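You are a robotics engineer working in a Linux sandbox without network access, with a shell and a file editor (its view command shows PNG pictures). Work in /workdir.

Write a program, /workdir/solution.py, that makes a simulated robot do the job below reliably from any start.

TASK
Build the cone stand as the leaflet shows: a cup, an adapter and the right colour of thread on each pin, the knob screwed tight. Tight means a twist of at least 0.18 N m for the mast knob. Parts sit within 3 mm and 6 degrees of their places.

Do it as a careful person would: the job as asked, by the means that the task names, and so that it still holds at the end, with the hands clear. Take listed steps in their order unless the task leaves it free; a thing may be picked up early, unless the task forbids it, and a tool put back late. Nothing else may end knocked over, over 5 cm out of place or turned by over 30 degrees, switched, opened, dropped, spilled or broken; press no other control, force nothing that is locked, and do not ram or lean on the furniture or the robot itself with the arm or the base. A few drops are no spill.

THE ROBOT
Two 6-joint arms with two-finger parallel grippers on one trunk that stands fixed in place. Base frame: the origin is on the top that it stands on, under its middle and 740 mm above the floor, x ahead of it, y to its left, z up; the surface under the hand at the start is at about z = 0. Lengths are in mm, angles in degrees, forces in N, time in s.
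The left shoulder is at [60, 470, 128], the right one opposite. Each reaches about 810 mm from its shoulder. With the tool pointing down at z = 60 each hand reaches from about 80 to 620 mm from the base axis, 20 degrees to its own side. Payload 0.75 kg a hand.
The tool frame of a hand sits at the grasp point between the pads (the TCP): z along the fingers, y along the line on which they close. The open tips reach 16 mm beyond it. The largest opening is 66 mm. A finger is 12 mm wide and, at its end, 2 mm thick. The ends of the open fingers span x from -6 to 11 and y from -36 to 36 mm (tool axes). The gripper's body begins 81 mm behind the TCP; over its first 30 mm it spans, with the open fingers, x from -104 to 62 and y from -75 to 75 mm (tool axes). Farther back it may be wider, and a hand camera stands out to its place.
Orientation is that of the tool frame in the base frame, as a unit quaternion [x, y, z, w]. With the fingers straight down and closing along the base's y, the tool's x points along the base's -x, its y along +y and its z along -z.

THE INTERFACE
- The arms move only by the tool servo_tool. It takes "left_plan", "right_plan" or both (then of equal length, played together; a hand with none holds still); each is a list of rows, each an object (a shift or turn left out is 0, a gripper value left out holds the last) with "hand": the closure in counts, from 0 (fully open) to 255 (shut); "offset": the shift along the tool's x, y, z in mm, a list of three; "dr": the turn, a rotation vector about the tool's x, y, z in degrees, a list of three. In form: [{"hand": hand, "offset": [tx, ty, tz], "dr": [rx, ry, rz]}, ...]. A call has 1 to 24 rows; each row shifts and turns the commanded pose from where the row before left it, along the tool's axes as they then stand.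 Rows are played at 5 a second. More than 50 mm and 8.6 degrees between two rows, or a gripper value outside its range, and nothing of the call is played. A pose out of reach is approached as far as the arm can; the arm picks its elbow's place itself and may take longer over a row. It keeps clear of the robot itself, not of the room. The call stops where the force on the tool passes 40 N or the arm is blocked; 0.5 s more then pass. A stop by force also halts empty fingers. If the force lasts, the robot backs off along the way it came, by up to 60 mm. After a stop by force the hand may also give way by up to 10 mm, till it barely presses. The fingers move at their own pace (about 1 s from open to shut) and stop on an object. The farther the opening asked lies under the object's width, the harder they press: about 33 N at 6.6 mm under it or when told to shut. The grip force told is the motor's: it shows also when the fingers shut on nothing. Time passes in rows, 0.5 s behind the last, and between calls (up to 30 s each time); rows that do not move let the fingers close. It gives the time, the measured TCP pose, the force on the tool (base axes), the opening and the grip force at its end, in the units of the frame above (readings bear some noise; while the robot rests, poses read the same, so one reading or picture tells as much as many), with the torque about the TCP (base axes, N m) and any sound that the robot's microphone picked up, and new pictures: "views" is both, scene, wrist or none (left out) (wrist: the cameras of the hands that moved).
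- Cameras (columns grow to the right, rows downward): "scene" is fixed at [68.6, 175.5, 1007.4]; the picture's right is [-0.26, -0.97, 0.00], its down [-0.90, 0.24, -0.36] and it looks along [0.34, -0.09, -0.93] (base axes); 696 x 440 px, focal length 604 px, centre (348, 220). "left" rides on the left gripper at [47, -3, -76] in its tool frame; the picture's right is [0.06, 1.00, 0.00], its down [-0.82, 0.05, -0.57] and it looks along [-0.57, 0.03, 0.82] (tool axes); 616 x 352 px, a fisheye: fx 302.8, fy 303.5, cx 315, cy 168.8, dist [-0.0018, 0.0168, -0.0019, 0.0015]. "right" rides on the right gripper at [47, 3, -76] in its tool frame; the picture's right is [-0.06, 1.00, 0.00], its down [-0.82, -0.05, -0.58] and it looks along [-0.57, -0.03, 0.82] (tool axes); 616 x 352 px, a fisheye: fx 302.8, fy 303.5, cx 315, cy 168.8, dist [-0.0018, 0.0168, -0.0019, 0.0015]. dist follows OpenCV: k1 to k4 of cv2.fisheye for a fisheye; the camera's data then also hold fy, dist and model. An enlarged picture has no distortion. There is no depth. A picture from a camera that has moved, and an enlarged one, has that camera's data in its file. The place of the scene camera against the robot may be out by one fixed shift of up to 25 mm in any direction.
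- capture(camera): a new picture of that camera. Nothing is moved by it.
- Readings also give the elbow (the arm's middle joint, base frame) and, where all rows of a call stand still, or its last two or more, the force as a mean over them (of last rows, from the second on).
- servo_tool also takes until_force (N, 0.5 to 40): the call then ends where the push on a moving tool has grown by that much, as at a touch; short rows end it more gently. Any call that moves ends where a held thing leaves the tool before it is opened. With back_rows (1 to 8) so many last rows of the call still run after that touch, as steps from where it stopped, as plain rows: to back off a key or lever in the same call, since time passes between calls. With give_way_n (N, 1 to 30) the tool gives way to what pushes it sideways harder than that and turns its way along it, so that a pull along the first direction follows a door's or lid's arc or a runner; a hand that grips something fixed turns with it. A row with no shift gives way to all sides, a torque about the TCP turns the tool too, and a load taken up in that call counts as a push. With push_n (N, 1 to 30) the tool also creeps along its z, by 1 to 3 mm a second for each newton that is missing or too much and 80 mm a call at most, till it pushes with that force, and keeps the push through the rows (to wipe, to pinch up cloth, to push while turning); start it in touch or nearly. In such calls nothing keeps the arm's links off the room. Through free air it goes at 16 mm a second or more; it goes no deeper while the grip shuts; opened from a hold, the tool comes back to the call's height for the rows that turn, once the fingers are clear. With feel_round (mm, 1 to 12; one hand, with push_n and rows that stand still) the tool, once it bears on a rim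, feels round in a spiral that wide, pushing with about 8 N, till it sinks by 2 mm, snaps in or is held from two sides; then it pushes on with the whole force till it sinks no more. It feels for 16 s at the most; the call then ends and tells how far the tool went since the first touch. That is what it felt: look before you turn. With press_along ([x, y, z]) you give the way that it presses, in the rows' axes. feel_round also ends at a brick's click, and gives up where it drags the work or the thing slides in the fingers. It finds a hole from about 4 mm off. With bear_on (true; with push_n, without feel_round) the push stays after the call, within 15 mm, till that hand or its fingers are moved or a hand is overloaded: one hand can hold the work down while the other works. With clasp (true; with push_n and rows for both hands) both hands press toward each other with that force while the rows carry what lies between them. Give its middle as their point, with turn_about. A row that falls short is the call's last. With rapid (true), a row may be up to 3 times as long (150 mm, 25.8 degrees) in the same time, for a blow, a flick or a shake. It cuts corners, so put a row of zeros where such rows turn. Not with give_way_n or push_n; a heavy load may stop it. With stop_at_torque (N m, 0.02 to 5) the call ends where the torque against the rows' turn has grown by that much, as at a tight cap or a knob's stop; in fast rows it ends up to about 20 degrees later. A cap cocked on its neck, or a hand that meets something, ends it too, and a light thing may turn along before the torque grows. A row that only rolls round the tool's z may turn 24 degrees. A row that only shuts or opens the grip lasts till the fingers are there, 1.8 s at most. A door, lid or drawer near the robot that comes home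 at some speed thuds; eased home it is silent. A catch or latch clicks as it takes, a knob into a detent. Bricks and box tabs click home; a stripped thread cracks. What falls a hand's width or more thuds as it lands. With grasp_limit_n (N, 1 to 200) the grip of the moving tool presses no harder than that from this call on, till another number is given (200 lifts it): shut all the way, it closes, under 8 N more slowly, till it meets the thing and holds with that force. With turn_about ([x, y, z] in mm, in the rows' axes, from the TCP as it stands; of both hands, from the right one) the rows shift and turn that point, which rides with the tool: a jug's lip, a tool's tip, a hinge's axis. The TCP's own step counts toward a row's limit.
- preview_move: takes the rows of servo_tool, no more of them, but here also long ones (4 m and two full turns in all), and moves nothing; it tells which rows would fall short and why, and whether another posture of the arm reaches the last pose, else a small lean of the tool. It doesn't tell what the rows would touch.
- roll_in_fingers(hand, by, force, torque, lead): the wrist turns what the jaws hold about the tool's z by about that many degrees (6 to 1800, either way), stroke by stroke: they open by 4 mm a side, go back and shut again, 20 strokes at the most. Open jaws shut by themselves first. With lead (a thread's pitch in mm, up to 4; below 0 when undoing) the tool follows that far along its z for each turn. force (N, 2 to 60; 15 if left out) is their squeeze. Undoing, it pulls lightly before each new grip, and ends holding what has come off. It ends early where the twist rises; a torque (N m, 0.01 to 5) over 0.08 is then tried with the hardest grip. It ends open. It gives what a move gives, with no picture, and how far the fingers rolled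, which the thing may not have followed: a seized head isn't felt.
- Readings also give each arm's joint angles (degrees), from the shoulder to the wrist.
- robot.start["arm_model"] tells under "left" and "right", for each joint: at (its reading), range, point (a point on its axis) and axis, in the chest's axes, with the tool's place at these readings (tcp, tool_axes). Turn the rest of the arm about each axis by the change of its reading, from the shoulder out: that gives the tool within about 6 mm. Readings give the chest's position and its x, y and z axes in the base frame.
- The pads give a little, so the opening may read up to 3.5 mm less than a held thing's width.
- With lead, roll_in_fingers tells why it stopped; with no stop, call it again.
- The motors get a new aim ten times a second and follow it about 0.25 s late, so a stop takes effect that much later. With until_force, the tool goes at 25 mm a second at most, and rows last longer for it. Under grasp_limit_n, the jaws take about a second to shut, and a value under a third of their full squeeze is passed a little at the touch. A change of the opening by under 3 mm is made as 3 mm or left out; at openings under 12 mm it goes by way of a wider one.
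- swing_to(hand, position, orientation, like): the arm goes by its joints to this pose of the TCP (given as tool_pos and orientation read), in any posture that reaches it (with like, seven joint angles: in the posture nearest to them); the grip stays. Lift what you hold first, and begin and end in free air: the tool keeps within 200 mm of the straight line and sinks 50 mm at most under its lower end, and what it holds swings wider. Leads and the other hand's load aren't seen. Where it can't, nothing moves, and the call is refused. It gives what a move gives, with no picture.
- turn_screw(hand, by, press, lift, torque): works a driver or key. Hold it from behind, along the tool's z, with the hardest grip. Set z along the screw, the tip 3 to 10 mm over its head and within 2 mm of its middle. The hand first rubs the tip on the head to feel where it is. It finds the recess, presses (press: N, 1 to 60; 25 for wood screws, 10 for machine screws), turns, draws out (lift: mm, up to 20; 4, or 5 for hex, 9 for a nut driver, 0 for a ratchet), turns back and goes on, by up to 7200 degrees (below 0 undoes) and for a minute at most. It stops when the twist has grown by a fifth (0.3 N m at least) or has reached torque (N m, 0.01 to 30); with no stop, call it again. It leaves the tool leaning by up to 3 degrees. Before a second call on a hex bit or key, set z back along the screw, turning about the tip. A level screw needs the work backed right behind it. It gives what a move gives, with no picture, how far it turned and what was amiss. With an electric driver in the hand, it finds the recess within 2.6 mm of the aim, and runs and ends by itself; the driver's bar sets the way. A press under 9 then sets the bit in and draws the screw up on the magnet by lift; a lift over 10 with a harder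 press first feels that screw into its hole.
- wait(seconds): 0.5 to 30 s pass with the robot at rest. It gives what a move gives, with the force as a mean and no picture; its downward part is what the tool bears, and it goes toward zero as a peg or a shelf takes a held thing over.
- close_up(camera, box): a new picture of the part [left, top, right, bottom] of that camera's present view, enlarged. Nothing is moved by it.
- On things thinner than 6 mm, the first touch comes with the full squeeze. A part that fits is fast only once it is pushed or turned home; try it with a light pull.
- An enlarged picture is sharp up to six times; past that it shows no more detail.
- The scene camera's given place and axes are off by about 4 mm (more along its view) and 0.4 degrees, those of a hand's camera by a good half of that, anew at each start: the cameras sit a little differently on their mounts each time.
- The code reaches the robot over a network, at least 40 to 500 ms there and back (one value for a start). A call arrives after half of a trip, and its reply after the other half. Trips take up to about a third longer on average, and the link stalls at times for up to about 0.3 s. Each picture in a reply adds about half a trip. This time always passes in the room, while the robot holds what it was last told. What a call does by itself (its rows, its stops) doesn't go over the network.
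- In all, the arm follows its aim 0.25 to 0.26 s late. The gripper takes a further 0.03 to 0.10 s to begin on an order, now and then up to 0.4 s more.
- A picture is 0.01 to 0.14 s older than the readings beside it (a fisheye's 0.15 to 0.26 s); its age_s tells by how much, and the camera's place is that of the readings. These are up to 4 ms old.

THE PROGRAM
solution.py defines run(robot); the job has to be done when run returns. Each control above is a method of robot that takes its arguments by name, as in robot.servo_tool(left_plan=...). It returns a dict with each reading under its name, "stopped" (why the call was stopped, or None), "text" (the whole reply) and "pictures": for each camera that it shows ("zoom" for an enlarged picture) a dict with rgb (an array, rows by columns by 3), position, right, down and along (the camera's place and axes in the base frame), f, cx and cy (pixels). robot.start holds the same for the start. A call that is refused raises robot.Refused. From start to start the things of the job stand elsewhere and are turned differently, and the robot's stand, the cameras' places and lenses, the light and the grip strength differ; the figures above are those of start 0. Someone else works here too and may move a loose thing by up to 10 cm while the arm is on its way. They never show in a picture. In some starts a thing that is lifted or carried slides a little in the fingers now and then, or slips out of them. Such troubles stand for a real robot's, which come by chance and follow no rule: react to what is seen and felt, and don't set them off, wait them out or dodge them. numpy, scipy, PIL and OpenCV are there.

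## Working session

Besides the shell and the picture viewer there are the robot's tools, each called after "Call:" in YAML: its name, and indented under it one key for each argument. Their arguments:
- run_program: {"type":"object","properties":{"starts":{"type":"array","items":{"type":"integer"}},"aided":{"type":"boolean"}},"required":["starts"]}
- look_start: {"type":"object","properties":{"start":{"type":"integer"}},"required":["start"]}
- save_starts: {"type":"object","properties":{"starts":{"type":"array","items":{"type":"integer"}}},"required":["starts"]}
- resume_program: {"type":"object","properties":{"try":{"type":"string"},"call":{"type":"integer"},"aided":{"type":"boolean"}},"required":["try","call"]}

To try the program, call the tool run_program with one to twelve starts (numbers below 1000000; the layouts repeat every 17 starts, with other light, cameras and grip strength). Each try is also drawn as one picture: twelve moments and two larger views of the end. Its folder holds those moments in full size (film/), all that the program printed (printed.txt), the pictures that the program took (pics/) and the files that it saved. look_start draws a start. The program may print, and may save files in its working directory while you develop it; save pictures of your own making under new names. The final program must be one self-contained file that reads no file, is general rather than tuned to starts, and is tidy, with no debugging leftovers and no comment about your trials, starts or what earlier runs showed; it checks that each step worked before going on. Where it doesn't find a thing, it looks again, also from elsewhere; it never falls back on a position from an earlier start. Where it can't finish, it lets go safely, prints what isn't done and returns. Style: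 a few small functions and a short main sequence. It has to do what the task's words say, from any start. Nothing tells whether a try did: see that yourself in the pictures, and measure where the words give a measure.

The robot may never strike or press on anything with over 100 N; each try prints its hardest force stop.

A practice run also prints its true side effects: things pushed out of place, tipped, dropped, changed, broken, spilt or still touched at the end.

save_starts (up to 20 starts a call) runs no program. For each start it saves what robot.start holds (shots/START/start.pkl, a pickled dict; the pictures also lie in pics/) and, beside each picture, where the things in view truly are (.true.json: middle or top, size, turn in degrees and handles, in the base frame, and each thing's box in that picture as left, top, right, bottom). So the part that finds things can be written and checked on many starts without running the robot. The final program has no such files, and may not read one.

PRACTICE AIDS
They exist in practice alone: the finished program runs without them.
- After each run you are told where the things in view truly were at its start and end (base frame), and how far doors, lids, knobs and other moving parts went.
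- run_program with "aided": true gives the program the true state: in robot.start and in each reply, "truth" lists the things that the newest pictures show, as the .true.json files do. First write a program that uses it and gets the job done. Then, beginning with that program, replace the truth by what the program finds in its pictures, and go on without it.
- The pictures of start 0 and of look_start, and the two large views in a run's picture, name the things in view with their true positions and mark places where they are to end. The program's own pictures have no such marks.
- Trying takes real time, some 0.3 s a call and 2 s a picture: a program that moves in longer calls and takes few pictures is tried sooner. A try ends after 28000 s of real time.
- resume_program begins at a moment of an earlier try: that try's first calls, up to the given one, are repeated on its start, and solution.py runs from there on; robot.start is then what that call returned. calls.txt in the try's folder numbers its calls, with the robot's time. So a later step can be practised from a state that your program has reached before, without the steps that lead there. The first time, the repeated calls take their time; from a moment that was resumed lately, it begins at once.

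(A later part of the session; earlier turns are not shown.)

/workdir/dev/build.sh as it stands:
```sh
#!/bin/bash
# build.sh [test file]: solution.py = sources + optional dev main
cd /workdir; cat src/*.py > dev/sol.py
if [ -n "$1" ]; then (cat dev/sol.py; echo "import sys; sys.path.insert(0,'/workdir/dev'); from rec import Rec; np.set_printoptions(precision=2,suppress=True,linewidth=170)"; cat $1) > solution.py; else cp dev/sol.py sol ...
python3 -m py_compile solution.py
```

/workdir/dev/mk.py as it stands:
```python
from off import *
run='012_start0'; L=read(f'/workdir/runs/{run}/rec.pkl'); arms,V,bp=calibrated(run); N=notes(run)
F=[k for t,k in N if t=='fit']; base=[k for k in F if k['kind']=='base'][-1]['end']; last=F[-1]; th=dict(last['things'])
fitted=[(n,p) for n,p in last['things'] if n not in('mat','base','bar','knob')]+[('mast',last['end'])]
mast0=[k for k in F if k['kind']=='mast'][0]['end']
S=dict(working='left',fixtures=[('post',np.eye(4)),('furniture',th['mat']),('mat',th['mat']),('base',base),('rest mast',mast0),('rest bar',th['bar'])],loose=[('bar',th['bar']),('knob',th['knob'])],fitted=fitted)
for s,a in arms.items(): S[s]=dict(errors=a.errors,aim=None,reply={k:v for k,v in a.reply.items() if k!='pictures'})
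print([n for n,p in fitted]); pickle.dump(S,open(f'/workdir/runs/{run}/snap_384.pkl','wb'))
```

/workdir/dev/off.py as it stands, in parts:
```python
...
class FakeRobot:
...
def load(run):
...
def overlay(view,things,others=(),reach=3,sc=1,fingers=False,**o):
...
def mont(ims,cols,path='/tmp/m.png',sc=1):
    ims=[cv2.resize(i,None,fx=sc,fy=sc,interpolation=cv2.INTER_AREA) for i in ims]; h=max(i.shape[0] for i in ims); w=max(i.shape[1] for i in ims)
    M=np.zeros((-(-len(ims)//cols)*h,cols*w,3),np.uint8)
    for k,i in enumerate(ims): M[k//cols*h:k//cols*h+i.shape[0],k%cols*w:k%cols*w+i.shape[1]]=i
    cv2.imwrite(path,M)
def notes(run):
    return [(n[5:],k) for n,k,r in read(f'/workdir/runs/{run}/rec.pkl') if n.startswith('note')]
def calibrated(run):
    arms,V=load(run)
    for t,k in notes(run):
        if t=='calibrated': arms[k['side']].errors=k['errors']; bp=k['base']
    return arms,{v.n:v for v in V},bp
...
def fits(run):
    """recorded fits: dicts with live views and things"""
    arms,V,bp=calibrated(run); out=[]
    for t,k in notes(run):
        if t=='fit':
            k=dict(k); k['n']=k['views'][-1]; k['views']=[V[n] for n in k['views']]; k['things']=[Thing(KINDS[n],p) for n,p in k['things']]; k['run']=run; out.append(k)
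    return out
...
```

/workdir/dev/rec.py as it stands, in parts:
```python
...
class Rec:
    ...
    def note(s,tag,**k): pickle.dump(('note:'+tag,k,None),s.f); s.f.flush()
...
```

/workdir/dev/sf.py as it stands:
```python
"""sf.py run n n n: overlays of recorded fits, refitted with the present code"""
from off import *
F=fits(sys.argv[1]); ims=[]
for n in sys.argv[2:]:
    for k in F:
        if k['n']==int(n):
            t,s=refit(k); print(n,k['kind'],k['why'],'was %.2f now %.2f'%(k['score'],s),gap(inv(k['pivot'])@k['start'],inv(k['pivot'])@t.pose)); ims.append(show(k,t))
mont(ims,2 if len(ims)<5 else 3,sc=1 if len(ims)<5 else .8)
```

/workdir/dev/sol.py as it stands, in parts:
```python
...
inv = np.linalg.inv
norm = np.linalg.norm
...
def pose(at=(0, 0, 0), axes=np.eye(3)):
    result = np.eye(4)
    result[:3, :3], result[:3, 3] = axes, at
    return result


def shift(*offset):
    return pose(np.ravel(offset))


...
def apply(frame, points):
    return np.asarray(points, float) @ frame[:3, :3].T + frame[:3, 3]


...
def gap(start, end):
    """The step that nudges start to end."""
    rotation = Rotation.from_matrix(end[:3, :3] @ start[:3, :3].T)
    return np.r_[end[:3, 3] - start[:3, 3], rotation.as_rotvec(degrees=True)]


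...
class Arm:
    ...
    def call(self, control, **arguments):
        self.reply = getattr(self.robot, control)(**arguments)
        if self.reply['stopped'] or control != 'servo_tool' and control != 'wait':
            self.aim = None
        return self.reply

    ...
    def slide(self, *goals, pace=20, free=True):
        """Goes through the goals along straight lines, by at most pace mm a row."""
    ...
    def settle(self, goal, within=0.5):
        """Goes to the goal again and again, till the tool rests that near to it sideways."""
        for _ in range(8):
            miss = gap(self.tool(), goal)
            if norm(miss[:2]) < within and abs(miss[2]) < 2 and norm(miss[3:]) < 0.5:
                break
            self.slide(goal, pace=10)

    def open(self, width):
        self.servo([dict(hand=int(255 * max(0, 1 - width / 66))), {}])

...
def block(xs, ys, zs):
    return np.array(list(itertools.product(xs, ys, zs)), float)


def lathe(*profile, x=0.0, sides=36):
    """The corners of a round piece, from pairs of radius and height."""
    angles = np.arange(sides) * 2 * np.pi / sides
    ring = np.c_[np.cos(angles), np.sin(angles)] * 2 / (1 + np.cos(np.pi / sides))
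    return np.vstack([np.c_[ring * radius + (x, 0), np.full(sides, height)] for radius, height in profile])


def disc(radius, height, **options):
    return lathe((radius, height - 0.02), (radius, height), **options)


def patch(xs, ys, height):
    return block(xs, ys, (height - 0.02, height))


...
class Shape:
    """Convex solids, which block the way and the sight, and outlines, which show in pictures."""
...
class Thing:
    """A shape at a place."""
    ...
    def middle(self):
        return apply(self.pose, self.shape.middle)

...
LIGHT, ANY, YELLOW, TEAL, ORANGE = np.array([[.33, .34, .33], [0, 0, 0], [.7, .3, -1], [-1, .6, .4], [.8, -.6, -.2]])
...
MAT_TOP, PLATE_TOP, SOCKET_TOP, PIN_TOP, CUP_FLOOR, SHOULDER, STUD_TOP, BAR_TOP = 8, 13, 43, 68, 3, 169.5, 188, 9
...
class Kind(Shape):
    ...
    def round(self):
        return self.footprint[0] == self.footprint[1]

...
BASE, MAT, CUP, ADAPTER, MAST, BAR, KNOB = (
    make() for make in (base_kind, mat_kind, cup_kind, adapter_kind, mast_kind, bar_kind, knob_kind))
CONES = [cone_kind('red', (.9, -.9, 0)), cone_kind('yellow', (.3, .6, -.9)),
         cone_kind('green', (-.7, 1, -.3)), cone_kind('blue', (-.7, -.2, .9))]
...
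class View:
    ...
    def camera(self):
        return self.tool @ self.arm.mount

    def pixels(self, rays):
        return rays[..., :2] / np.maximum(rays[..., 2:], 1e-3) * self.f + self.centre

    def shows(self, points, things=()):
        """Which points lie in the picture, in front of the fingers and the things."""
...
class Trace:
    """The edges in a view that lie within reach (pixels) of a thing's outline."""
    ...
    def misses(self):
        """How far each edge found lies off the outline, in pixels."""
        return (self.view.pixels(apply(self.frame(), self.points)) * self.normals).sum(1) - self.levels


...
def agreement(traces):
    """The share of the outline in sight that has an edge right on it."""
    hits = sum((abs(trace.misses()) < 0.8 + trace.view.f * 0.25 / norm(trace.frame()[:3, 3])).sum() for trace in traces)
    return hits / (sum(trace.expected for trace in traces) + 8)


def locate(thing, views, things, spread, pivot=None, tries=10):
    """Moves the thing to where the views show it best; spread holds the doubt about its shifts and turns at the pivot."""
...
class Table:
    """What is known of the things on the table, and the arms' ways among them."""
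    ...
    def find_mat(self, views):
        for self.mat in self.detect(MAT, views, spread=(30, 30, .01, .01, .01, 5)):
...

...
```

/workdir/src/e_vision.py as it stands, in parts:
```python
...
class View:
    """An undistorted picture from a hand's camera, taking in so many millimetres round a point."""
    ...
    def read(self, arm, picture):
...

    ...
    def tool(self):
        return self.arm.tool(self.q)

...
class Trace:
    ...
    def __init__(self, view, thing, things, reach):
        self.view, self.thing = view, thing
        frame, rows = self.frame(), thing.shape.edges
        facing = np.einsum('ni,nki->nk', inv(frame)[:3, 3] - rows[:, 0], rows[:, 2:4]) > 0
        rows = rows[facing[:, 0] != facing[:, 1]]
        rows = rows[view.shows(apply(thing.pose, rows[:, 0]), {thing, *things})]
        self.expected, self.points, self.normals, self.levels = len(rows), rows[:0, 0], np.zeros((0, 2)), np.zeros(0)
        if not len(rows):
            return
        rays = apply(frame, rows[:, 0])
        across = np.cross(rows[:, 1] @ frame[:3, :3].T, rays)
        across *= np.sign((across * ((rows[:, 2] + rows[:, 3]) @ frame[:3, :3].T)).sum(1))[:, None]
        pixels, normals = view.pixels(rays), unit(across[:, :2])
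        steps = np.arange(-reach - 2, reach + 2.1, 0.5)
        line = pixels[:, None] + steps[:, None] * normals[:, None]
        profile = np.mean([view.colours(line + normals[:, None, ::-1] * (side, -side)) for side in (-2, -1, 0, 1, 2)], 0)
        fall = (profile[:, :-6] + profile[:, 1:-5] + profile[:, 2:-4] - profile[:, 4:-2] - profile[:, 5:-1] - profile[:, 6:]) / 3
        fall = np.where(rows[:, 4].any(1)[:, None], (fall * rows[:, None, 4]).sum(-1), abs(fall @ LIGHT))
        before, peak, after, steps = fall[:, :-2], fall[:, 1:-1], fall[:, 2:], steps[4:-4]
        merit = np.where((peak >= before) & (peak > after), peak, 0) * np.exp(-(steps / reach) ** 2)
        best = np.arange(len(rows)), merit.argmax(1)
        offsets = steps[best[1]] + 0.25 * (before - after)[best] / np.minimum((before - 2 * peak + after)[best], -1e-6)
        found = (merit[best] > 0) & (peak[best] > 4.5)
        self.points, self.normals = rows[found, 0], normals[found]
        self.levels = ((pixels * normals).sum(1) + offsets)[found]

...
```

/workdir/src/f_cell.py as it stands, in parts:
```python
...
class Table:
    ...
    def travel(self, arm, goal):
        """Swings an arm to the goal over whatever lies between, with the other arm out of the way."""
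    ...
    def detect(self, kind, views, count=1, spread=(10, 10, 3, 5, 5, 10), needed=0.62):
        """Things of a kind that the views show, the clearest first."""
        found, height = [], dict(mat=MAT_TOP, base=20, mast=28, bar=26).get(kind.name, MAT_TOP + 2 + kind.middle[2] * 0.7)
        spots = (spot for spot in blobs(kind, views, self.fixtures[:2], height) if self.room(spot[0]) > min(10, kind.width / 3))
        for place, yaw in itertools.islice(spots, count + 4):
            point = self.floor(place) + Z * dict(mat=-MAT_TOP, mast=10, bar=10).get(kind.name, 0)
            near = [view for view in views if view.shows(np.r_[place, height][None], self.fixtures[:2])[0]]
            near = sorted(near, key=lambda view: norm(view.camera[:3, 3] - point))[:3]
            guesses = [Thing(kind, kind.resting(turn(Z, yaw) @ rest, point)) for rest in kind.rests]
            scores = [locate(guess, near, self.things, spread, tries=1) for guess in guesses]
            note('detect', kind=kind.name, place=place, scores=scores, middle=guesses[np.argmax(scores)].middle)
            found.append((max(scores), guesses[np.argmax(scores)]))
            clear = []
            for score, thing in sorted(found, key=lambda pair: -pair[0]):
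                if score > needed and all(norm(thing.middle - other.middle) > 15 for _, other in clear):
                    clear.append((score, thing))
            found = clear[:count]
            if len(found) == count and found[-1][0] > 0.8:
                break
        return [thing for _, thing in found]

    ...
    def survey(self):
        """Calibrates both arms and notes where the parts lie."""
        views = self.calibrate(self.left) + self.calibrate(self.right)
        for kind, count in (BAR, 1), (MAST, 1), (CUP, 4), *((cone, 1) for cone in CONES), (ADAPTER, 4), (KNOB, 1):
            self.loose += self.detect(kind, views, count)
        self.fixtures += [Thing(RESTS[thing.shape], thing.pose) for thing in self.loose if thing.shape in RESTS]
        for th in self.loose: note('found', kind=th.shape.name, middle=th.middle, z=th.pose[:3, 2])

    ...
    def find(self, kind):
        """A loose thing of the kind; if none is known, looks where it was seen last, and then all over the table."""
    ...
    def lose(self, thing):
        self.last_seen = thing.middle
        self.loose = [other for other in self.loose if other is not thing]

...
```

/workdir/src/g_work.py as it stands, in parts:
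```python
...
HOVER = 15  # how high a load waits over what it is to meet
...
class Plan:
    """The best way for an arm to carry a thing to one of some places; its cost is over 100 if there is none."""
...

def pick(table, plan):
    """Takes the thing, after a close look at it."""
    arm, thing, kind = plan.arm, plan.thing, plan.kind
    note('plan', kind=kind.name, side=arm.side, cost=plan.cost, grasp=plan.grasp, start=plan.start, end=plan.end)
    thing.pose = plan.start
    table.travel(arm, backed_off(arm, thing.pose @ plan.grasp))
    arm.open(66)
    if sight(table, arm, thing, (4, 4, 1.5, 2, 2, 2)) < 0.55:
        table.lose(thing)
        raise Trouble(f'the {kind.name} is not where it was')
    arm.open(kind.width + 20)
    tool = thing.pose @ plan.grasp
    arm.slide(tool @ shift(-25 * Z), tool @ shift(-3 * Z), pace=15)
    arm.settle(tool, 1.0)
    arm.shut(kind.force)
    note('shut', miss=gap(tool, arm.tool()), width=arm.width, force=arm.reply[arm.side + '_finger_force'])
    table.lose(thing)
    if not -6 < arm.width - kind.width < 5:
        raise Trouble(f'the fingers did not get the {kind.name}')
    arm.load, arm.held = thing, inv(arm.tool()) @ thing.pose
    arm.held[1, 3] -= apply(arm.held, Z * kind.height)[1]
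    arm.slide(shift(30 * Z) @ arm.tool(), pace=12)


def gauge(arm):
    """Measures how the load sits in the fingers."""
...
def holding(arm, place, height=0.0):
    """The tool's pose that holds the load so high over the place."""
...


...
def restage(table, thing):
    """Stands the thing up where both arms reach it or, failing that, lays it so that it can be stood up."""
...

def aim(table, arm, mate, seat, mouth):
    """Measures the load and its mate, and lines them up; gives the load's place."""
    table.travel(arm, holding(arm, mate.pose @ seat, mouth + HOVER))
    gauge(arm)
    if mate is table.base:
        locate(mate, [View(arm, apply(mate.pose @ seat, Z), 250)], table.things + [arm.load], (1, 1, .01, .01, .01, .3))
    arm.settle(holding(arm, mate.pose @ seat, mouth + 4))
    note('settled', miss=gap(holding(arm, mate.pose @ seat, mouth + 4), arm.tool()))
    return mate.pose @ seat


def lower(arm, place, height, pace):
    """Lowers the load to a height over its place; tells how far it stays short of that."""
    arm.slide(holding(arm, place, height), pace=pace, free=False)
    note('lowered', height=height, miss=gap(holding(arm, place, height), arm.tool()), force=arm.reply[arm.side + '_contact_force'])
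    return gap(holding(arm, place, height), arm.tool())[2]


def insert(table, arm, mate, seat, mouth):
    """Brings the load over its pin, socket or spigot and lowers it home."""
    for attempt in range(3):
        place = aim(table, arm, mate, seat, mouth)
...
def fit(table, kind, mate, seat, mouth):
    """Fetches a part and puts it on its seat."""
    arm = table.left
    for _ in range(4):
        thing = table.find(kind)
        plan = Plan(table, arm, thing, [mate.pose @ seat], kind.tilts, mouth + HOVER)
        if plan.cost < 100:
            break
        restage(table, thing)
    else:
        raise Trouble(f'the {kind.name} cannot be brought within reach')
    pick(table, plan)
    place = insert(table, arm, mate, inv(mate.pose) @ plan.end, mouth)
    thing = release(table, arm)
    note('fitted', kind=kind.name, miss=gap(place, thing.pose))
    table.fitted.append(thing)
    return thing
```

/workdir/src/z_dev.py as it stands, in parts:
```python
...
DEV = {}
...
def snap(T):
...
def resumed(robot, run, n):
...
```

```bash
cd /workdir/dev; cat > t15.py <<'E'
from off import *
run=sys.argv[1]; arms,V,bp=calibrated(run); N=notes(run)
V=[v for v in V.values()][:16]
T=Table(arms['left'].robot); T.left,T.right=arms['left'],arms['right']; T.base=Thing(BASE,bp); sol.note=lambda *a,**k:0; T.find_mat(V[:3])
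ims=[]
for v in V:
    out=[]
    for t in T.base,T.mat:
        tr=Trace(v,t,T.things,3); out+=[agreement([tr]),tr.expected,np.sqrt((tr.misses()**2).mean()) if len(tr.points) else 0]
    print(v.n,v.side,np.array(out))
k=Thing(KNOB,shift(306.09,-73.7,7.5))
for v in V:
    if v.shows(k.middle[None],T.things)[0]:
        t=Thing(KNOB,k.pose); s=locate(t,[v],T.things,(4,4,.1,.1,.1,.1)); print(v.n,'knob',round(s,2),t.middle,norm(v.camera[:3,3]-t.middle).round())
        p=v.pixels(apply(inv(v.camera),k.middle)); im=overlay(v,[k],sc=3); x,y=(p*3).astype(int); ims.append(cv2.getRectSubPix(im,(300,300),(float(x),float(y))))
mont(ims,5)
E
python3 t15.py 012_start0
```

```text
5 left [  0.97 238.     0.31   0.89  93.     0.22]
7 left [  0.95 147.     0.24   0.9   88.     0.53]
9 left [  0.96 208.     0.44   0.89  73.     0.2 ]
12 left [  0.78 229.     0.89   0.89  73.     0.42]
15 left [  0.93 209.     0.6    0.54  51.     1.48]
18 left [  0.85 260.     0.87   0.85  52.     0.49]
20 left [  0.97 227.     0.34   0.92  90.     0.24]
22 left [  0.95 209.     0.38   0.73  55.     0.94]
25 left [  0.91 108.     0.39   0.78  71.     0.82]
28 right [  0.97 226.     0.21   0.92 122.     0.43]
30 right [ 0.79 59.    0.5   0.7  79.    0.82]
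32 right [  0.96 174.     0.28   0.9  137.     0.47]
34 right [  0.9  101.     0.27   0.46  61.     1.69]
36 right [  0.53   9.     0.26   0.93 104.     0.21]
38 right [ 0.86 50.    0.2   0.84 47.    0.63]
40 right [ 0.86 48.    0.2   0.6  39.    0.77]
9 knob 0.88 [305.73 -74.23  15.5 ] 365.0
12 knob 0.77 [304.89 -74.2   15.5 ] 435.0
20 knob 0.88 [305.57 -74.12  15.5 ] 350.0
22 knob 0.79 [305.43 -74.49  15.5 ] 323.0
28 knob 0.83 [305.59 -72.78  15.5 ] 296.0
30 knob 0.86 [306.05 -72.28  15.5 ] 232.0
32 knob 0.88 [305.4  -72.93  15.5 ] 285.0
34 knob 0.88 [305.36 -74.71  15.5 ] 284.0
36 knob 0.88 [305.25 -72.99  15.5 ] 329.0
38 knob 0.88 [306.07 -73.78  15.5 ] 274.0
40 knob 0.69 [305.14 -73.06  15.5 ] 312.0
```

View /tmp/m.png

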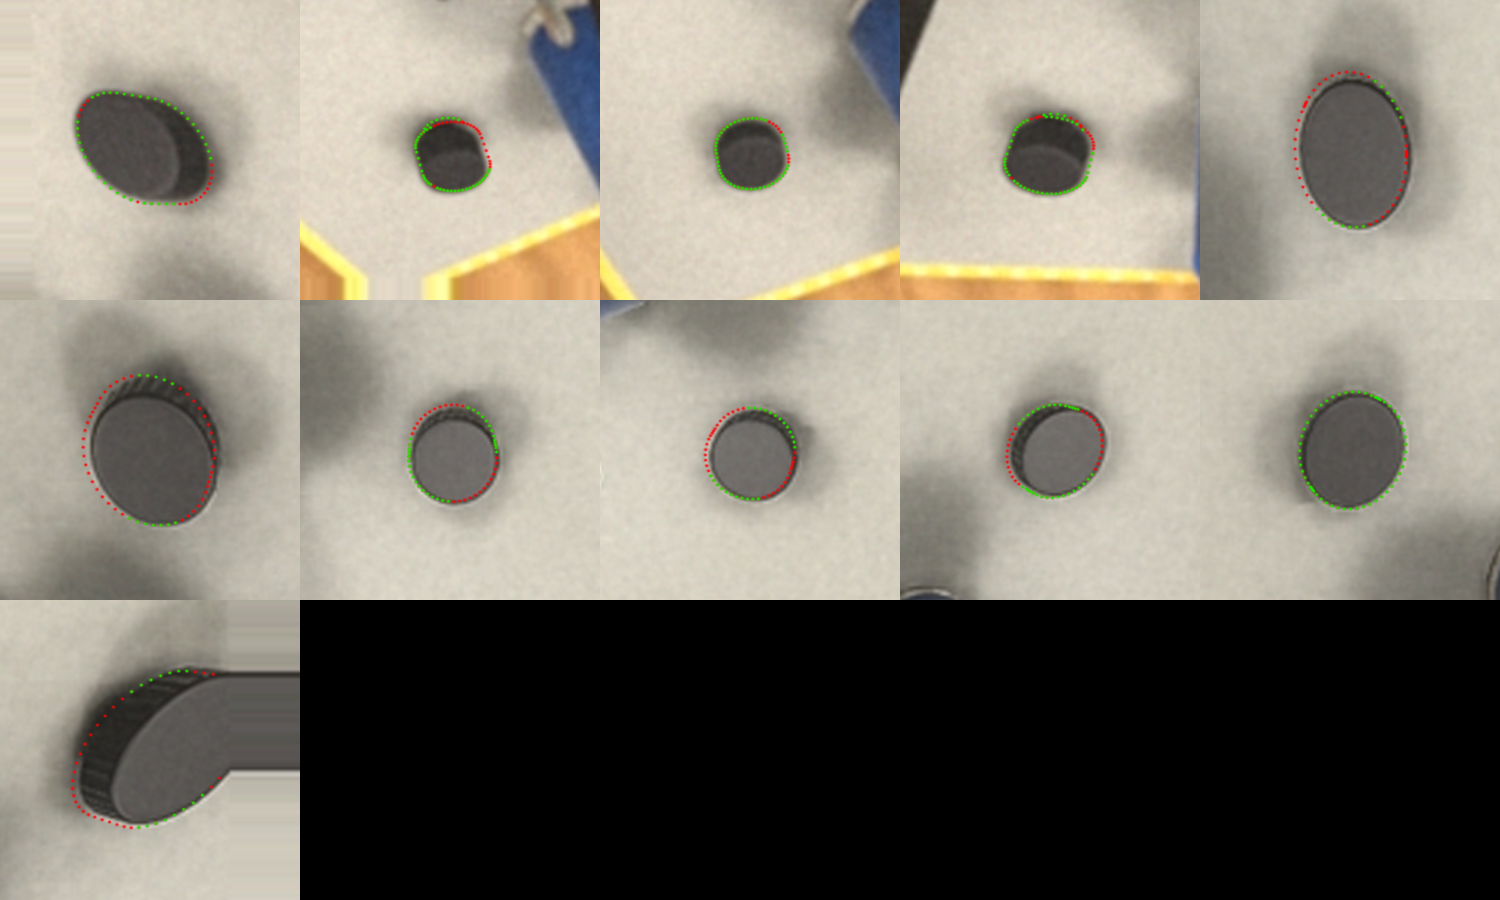

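```bash
cd /workdir; sed -i "s/('knob',th\['knob'\])/('knob',shift(305.6,-74,8))/" dev/mk.py; python3 - <<'E'
p='src/f_cell.py'; s=open(p).read()
a=s.index("            scores = [locate("); b=s.index("            clear = []")
s=s[:a]+'''            best = max(guesses, key=lambda guess: locate(guess, near, self.things, spread, tries=1))
            scores = sorted(locate(Thing(kind, best.pose), [view], self.things, (1, 1, .5, .3, .3, .3), tries=1) for view in near)
            note('detect', kind=kind.name, place=place, scores=scores, middle=best.middle)
            found.append((np.mean(scores[-2:]), best))
'''+s[b:]
s=s.replace('''        for kind, count in (BAR, 1), (MAST, 1), (CUP, 4), *((cone, 1) for cone in CONES), (ADAPTER, 4), (KNOB, 1):
            self.loose += self.detect(kind, views, count)
''','''        for kind, count in [(BAR, 1), (MAST, 1), (CUP, 4), *((cone, 1) for cone in CONES), (ADAPTER, 4), (KNOB, 1)] * 2:
            missing = count - sum(thing.shape is kind for thing in self.loose)
            self.loose += self.detect(kind, views, missing) if missing else []
''')
s=s.replace("        self.loose = [other for other in self.loose if other is not thing]","        self.loose[:] = [other for other in self.loose if other is not thing]")
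open(p,'w').write(s)
p='src/e_vision.py'; s=open(p).read()
s=s.replace("abs(fall @ LIGHT))","norm(fall, axis=2) / 3 ** 0.5)")
open(p,'w').write(s)
p='src/g_work.py'; s=open(p).read()
a=s.index("def aim("); b=s.index("def lower(")
s=s[:a]+'''def aim(table, arm, mate, seat, mouth):
    """Measures the load and its mate, and lines them up; gives the load's place."""
    hover = holding(arm, mate.pose @ seat, mouth + HOVER)
    if mate is table.base:
        table.travel(arm, hover)
        gauge(arm)
        locate(mate, [View(arm, apply(mate.pose @ seat, Z), 250)], table.things + [arm.load], (1, 1, .01, .01, .01, .3))
    else:
        beside = [hover @ shift(-20, side, 0) for side in (-28, 28)]
        table.travel(arm, min(beside, key=lambda tool: norm(tool[:3, 3] - arm.chain.points[1])))
        gauge(arm)
        view = View(arm, apply(mate.pose, Z * SHOULDER), 25)
        arm.load.pose = view.tool @ arm.held
        locate(mate, [view], table.things + [arm.load], (.3, .3, .5, 1.5, 1.5, 1.5), shift(apply(mate.pose, 15 * Z)))
        arm.slide(holding(arm, mate.pose @ seat, mouth + 10))
    arm.settle(holding(arm, mate.pose @ seat, mouth + 4))
    note('settled', miss=gap(holding(arm, mate.pose @ seat, mouth + 4), arm.tool()))
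    return mate.pose @ seat


'''+s[b:]
s=s.replace("    arm = table.left\n    for _ in range(4):","    arm = table.left\n    snap(table)\n    for _ in range(4):")
s=s.replace("    pick(table, plan)\n    place = insert(","    pick(table, plan)\n    snap(table)\n    place = insert(")
open(p,'w').write(s)
E
cat > dev/x5.py <<'E'
def run(robot):
    robot=DEV['rec']=Rec(robot); T=resumed(robot,'012_start0',384); mast=T.fitted[-1]
    mast.pose=T.base.pose@shift(0,0,PLATE_TOP)
    bar=fit(T,BAR,mast,shift(0,0,SHOULDER),STUD_TOP-SHOULDER)
    snap(T)
    arm=T.left; seat=shift(0,0,SHOULDER+BAR_TOP); mouth=STUD_TOP-SHOULDER-BAR_TOP
    plan=Plan(T,arm,T.find(KNOB),[mast.pose@seat],KNOB.tilts,mouth+HOVER)
    if plan.cost>100:
        restage(T,T.find(KNOB)); plan=Plan(T,arm,T.find(KNOB),[mast.pose@seat],KNOB.tilts,mouth+HOVER)
    pick(T,plan)
    place=aim(T,arm,mast,inv(mast.pose)@plan.end,mouth)
    snap(T)
    lower(arm,place,mouth-5,2)
    snap(T)
    View(arm,apply(place,Z*10),40)
    for i in range(4):
        r=arm.call('roll_in_fingers',hand='left',by=1800,force=15,torque=0.25,lead=1.0)
        print(r['text'][:900]); note('rolled',z=(inv(place)@arm.tool())[:3,3],w=arm.width)
        View(arm,apply(place,Z*10),40)
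        if r['stopped']: break
E
dev/build.sh dev/x5.py; cd dev; python3 mk.py; python3 - <<'E'
from off import *
L=read('/workdir/runs/012_start0/rec.pkl'); T=resumed(FakeRobot(None),'012_start0',384); mast=T.fitted[-1]; mast.pose=T.base.pose@shift(0,0,PLATE_TOP)
p=Plan(T,T.left,T.loose[0],[mast.pose@shift(0,0,SHOULDER)],BAR.tilts,33); print(p.cost,p.grasp)
p=Plan(T,T.left,T.loose[1],[mast.pose@shift(0,0,SHOULDER+9)],KNOB.tilts,25); print(p.cost)
E
```

```text
['cup', 'cup', 'cup', 'cup', 'adapter', 'adapter', 'adapter', 'adapter', 'red cone', 'yellow cone', 'green cone', 'blue cone', 'mast']
4.973566074346043 [[-1.   0.   0.  -0. ]
 [ 0.   1.   0.   0. ]
 [-0.   0.  -1.  12.5]
 [ 0.   0.   0.   1. ]]
inf
```

Call:
resume_program:
  try: "012_start0"
  call: 384

```text
start 0: the program crashed; ended at 840 s after 57 calls; force stops 0; side effects: none; picture: runs/013_start0/film.png
truly, at the start (base frame, mm): cone stand base middle [377.0, 150.0, 42.0], turned -90.0 degrees; spool cup middle [487.0, 355.0, 14.0], turned 90.0 degrees; cone adapter middle [322.0, 360.0, 26.0], turned 90.0 degrees; red embroidery cone middle [495.0, -225.0, 17.0], turned 168.0 degrees; spool cup middle [405.0, 355.0, 14.0], turned 90.0 degrees; cone adapter middle [254.0, 360.0, 26.0], turned 90.0 degrees; yellow embroidery cone middle [434.0, -40.0, 41.0], turned -78.0 degrees; spool cup middle [487.0, 435.0, 14.0], turned 90.0 degrees; cone adapter middle [322.0, 430.0, 26.0], turned 90.0 degrees; green embroidery cone middle [369.0, -119.0, 41.0], turned -89.0 degrees; spool cup middle [405.0, 435.0, 14.0], turned 90.0 degrees; cone adapter middle [254.0, 430.0, 26.0], turned 90.0 degrees; blue embroidery cone middle [367.0, -55.0, 41.0], turned 90.0 degrees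; square mast middle [267.0, 146.0, 24.0], turned 127.0 degrees; thread guide bar middle [487.0, 150.0, 23.0], turned -90.0 degrees; mast knob middle [297.0, -79.0, 16.0], turned 25.0 degrees
truly, at the end (base frame, mm): cone stand base middle [377.0, 150.0, 42.0], turned -90.0 degrees; spool cup middle [378.0, 202.0, 27.0], turned 1.0 degrees; cone adapter middle [378.0, 202.0, 42.0], turned 91.0 degrees; red embroidery cone middle [378.0, 263.0, 57.0], turned -86.0 degrees; spool cup middle [378.0, 264.0, 27.0], turned 9.0 degrees; cone adapter middle [378.0, 264.0, 42.0], turned 99.0 degrees; yellow embroidery cone middle [379.0, 201.0, 57.0], turned -31.0 degrees; spool cup middle [378.0, 98.0, 27.0], turned -30.0 degrees; cone adapter middle [378.0, 36.0, 42.0], turned 7.0 degrees; green embroidery cone middle [378.0, 97.0, 57.0], turned -61.0 degrees; spool cup middle [377.0, 37.0, 27.0], turned -45.0 degrees; cone adapter middle [378.0, 98.0, 42.0], turned 50.0 degrees; blue embroidery cone middle [378.0, 35.0, 57.0], turned 86.0 degrees; square mast middle [377.0, 150.0, 115.0], turned 0.0 degrees; thread guide bar middle [377.0, 150.0, 196.0], turned -90.0 degrees; mast knob middle [168.0, -38.0, 8.0], turned -3.0 degrees
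Traceback (most recent call last):
  File "solution.py", line 1059, in run
    place=aim(T,arm,mast,inv(mast.pose)@plan.end,mouth)
  File "solution.py", line 960, in aim
    table.travel(arm, min(beside, key=lambda tool: norm(tool[:3, 3] - arm.chain.points[1])))
    ~~~~~~~~~~~~^^^^^^^^^^^^^^^^^^^^^^^^^^^^^^^^^^^^^^^^^^^^^^^^^^^^^^^^^^^^^^^^^^^^^^^^^^^^
  File "solution.py", line 690, in travel
    arm.follow(best[1])
    ~~~~~~~~~~^^^^^^^^^
  File "solution.py", line 213, in follow
    self.play(aims + aims[-1:] * 2 + [self.aim_for(path[-1], np.zeros(6))])
    ~~~~~~~~~^^^^^^^^^^^^^^^^^^^^^^^^^^^^^^^^^^^^^^^^^^^^^^^^^^^^^^^^^^^^^^
  File "solution.py", line 201, in play
    raise Trouble('a move was stopped: ' + self.reply['stopped'])
<run_path>.Trouble: a move was stopped: stopped in row 6 (left hand): the held thing left the tool; the commanded pose is now the measured one
```

```bash
cd /workdir; ls runs; grep -v detect runs/013*/log.txt | cut -c1-190
```

```text
002_start10
003_start0
004_start0
005_start0
006_start13
006_start8
007_start0
008_start0
009_start0
009_start12
009_start14
010_start0
010_start15
010_start6
011_start0
012_start0
013_start0
0 calibrated side=left errors=[ 0.   -0.    1.22  0.04  0.05  0.02  0.12 -0.03  0.37 -2.77 -0.79 -2.02  2.87 -0.33  0.23 -0.32 -0.2   0.03] base=[381.37 156.29   8.    -0.     0.   -89.61]
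0 calibrated side=right errors=[ 9.94  1.74  2.17 -0.09 -0.15  0.04  0.28  0.04  0.18  0.27 -0.67  0.64  2.57  3.09 -1.31  0.11  0.06 -0.02] base=[381.37 156.29   8.    -0.     0.   -89.61]
384 snap fitted=13
384 plan kind=bar side=left cost=4.97 grasp=[ -0.    0.   12.5   0.  180.    0. ] start=[492.39 157.96  18.61  -0.72   0.77 -89.28] end=[381.37 156.29 190.5   -0.     0.   -89.61]
389   fit sight bar score=0.95 tries=2 moved=[-0.21  0.11  0.14  0.29 -0.06 -0.  ]
393 shut miss=[-0.06 -0.47 -1.12  0.03  0.03 -0.04] width=21.20 force=33.00
394 snap fitted=13
396   fit gauge bar score=0.81 tries=2 moved=[ 0.26 -0.6   3.   -0.22  0.09  0.15]
397   fit aim mast score=0.52 tries=10 moved=[ 0.04  0.14 -0.02 -0.09  0.31  0.22]
406 settled miss=[-0.45  1.   -0.78  0.08  0.21  0.  ]
407 lowered height=9.50 miss=[ 0.49 -0.19  1.75 -0.15 -0.21  0.05] force=[ 0.4 -0.3 -1.1]
408 lowered height=-1 miss=[ 0.81 -0.81  3.05 -0.38 -0.46  0.03] force=[ 1.4 -1.2 -0.3]
412   fit sight bar score=0.91 tries=2 moved=[ 0.09 -0.15 -0.18  0.99  0.17 -0.03]
412 fitted kind=bar miss=[ 1.02 -1.06  1.87  0.61 -0.29 -0.  ]
412 snap fitted=14
412 plan kind=knob side=right cost=5.08 grasp=[ -0.   0.  20.   0. 180.   0.] start=[305.6 -74.    8.    0.    0.   30. ] end=[170.   0.   0.   0.   0.  75.]
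417   fit sight knob score=0.86 tries=2 moved=[-0.24  1.18 -0.16 -0.16 -0.21  0.06]
421 shut miss=[ 0.19 -0.65 -0.46  0.03 -0.11  0.1 ] width=24.40 force=17.90
424   fit gauge knob score=0.76 tries=10 moved=[ 0.03  1.41 -0.3   0.1  -1.13 -0.01]
430   fit sight knob score=0.86 tries=2 moved=[ 0.46 -0.57  0.07 -0.3  -0.99 -0.1 ]
430 plan kind=knob side=left cost=5.39 grasp=[ -0.   0.  20.   0. 180.   0.] start=[170.82  -0.01  -0.6   -0.07  -1.02 -15.25] end=[382.38 156.72 199.48  -0.32   0.17 -89.39]
434   fit sight knob score=0.83 tries=2 moved=[ 1.29 -0.47  0.72  0.52  0.08 -0.  ]
439 shut miss=[-0.29 -0.83  0.57 -0.2   0.16  0.14] width=25.20 force=18.40
441   [servo_tool stopped: stopped in row 6 (left hand): the held thing left the tool; the commanded pose is now the measured one]
```

```bash
cd /workdir/dev; python3 sf.py 013_start0 396 397 412 417 424 434
```

```text
396 bar gauge was 0.81 now 0.81 [ 0.26 -0.6   3.   -0.22  0.09  0.15]
397 mast aim was 0.52 now 0.52 [ 0.04  0.14 -0.02 -0.09  0.31  0.22]
412 bar sight was 0.91 now 0.91 [ 0.09 -0.15 -0.18  0.99  0.17 -0.03]
417 knob sight was 0.86 now 0.86 [-0.24  1.18 -0.16 -0.16 -0.21  0.06]
424 knob gauge was 0.76 now 0.76 [ 0.03  1.41 -0.3   0.1  -1.13 -0.01]
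434 knob sight was 0.83 now 0.83 [ 1.29 -0.47  0.72  0.52  0.08 -0.  ]
```

View /tmp/m.png

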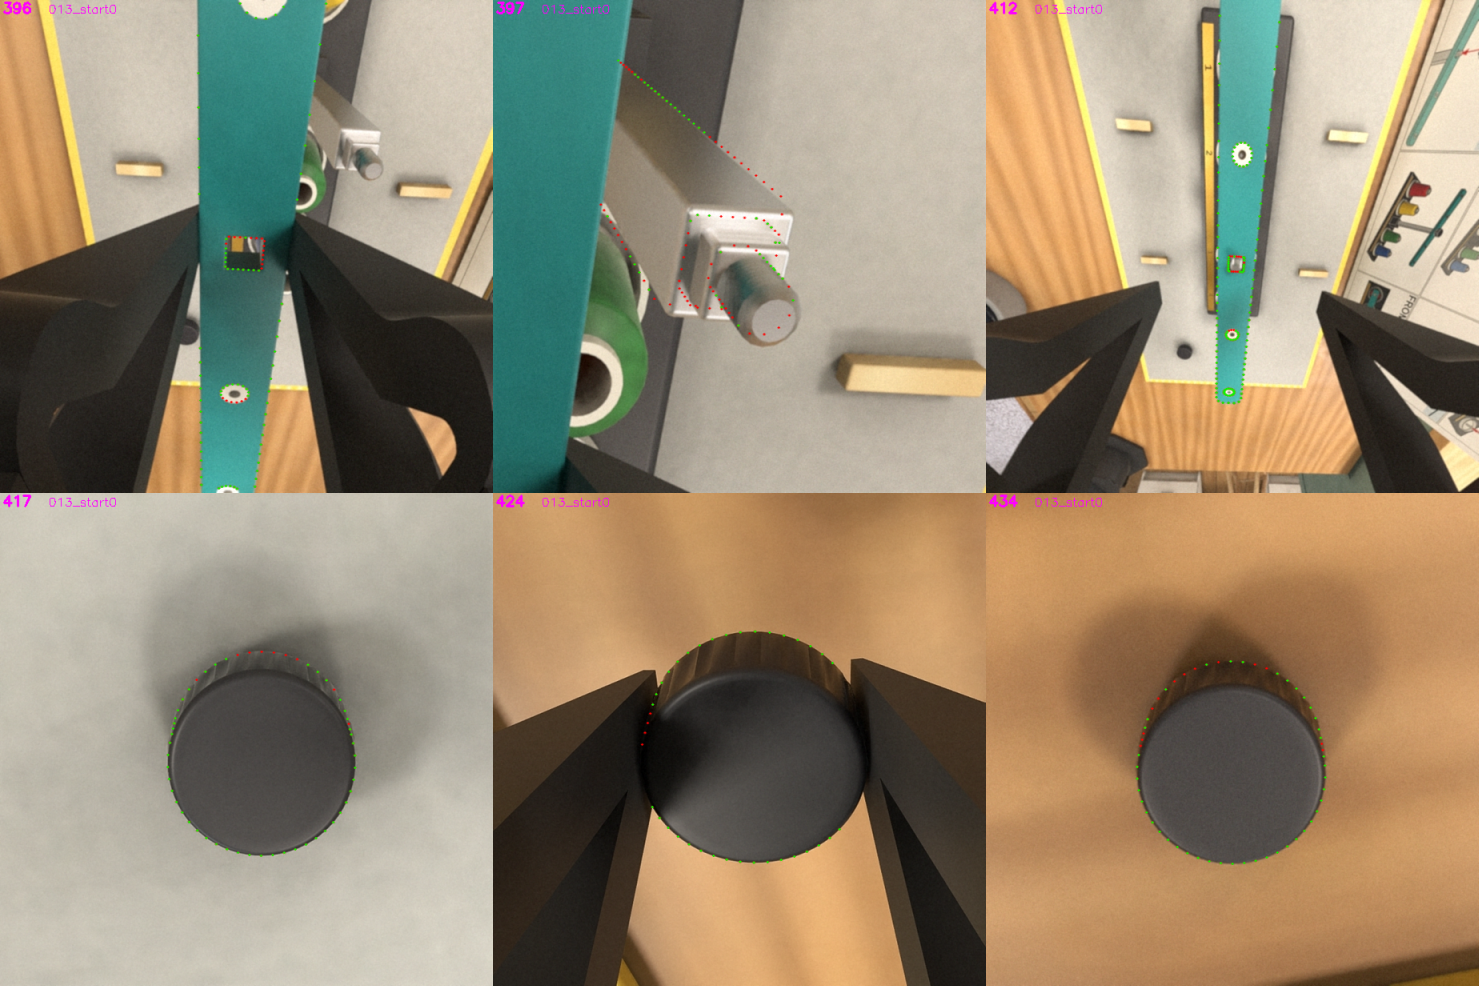

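```bash
cd /workdir/dev; cat > t16.py <<'E'
from off import *
F=[k for k in fits('013_start0') if k['n']==397][0]; v=F['views'][0]
def head(a=5.6,b=3.6,c=2.4,s=170,p=177,t=188):
    pieces=[block((-5.8, 5.8), (-5.8, 5.8), (0, s-.2)), block((-3.8, 3.8), (-3.8, 3.8), (s-.2, p-.2)), lathe((2.9, p-.2), (2.9, t-.6), sides=12)]
    return Shape(pieces,[(patch((-a,a),(-a,a),s),LIGHT,1),(patch((-b,b),(-b,b),p),LIGHT,1),(disc(c,t,sides=24),LIGHT,9)])
t=Thing(head(),F['start']); print(locate(t,[v],F['things'],(.3,.3,1,1.5,1.5,1.5),F['pivot']),apply(t.pose,Z*188)-apply(F['start'],Z*188),gap(F['start'],t.pose))
im=overlay(v,[t],F['things'],sc=4); p=(v.pixels(apply(inv(v.camera),apply(t.pose,Z*177)))*4); 
mont([cv2.getRectSubPix(im,(900,900),tuple(p))],1)
E
python3 t16.py
```

```text
0.34782608695652173 [ 1.32 -0.79 -0.09] [-0.11  0.05 -0.09  0.26  0.43  0.22]
```

View /tmp/m.png

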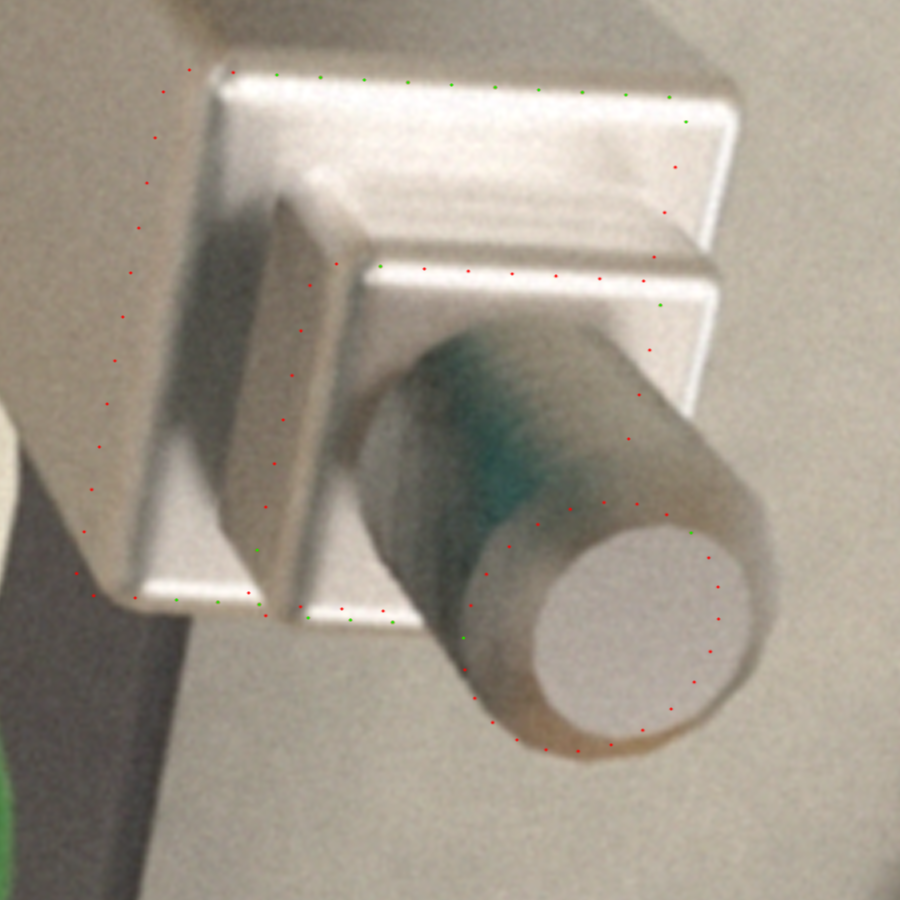

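```bash
cd /workdir/dev; cat > t16.py <<'E'
from off import *
FF=fits('013_start0'); F=[k for k in FF if k['n']==397][0]; v=F['views'][0]; v2=[k for k in FF if k['n']==396][0]['views'][0]
def head(a=5.6,b=3.6,c=2.05,s=170,p=177,t=188,sil=1,pat=1):
    pieces=[block((-5.75, 5.75), (-5.75, 5.75), (0, s-.25)), block((-3.75, 3.75), (-3.75, 3.75), (s-.25, p-.25)), lathe((3, p-.25), (3, t-1),(2.05,t), sides=16)]
    return Shape(pieces,[(patch((-a,a),(-a,a),s),LIGHT,1),(patch((-b,b),(-b,b),p),LIGHT,1),(disc(c,t+.02,sides=16),LIGHT,9)]*pat+[(q,ANY,d) for q,d in zip(pieces,(3.5,1.5,1.5))]*sil)
ims=[]
for sh in head(pat=0),head(sil=0),head():
  for w in v,v2:
    t=Thing(sh,F['start']); print(locate(t,[w],F['things'],(1.5,1.5,.5,.2,.2,1.5),shift(apply(F['start'],Z*180))),apply(t.pose,Z*188)-apply(F['start'],Z*188),gap(F['start'],t.pose))
    sc=2 if w is v else 5
    im=overlay(w,[t],F['things'],sc=sc); p=(w.pixels(apply(inv(w.camera),apply(t.pose,Z*177)))*sc); ims.append(cv2.getRectSubPix(im,(500,500),tuple(p)))
mont(ims[::2]+ims[1::2],3)
E
python3 t16.py
```

```text
0.8442622950819673 [ 2.12 -0.65  0.02] [ 2.36 -0.62  0.02  0.01 -0.07  0.  ]
0.7666666666666667 [ 1.88 -0.48  0.  ] [ 1.83 -0.48  0.   -0.    0.01 -0.28]
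0.6144578313253012 [ 2.22 -0.69  0.17] [ 2.25 -0.38  0.17  0.09 -0.01  0.27]
0.6385542168674698 [ 2.49 -0.87  0.2 ] [ 2.57 -0.82  0.2   0.01 -0.02  0.22]
0.766497461928934 [ 2.17 -0.68  0.25] [ 2.11 -0.44  0.25  0.07  0.02  0.01]
0.7360406091370558 [ 2.38 -0.89  0.24] [ 2.46 -0.78  0.24  0.03 -0.03 -0.04]
```

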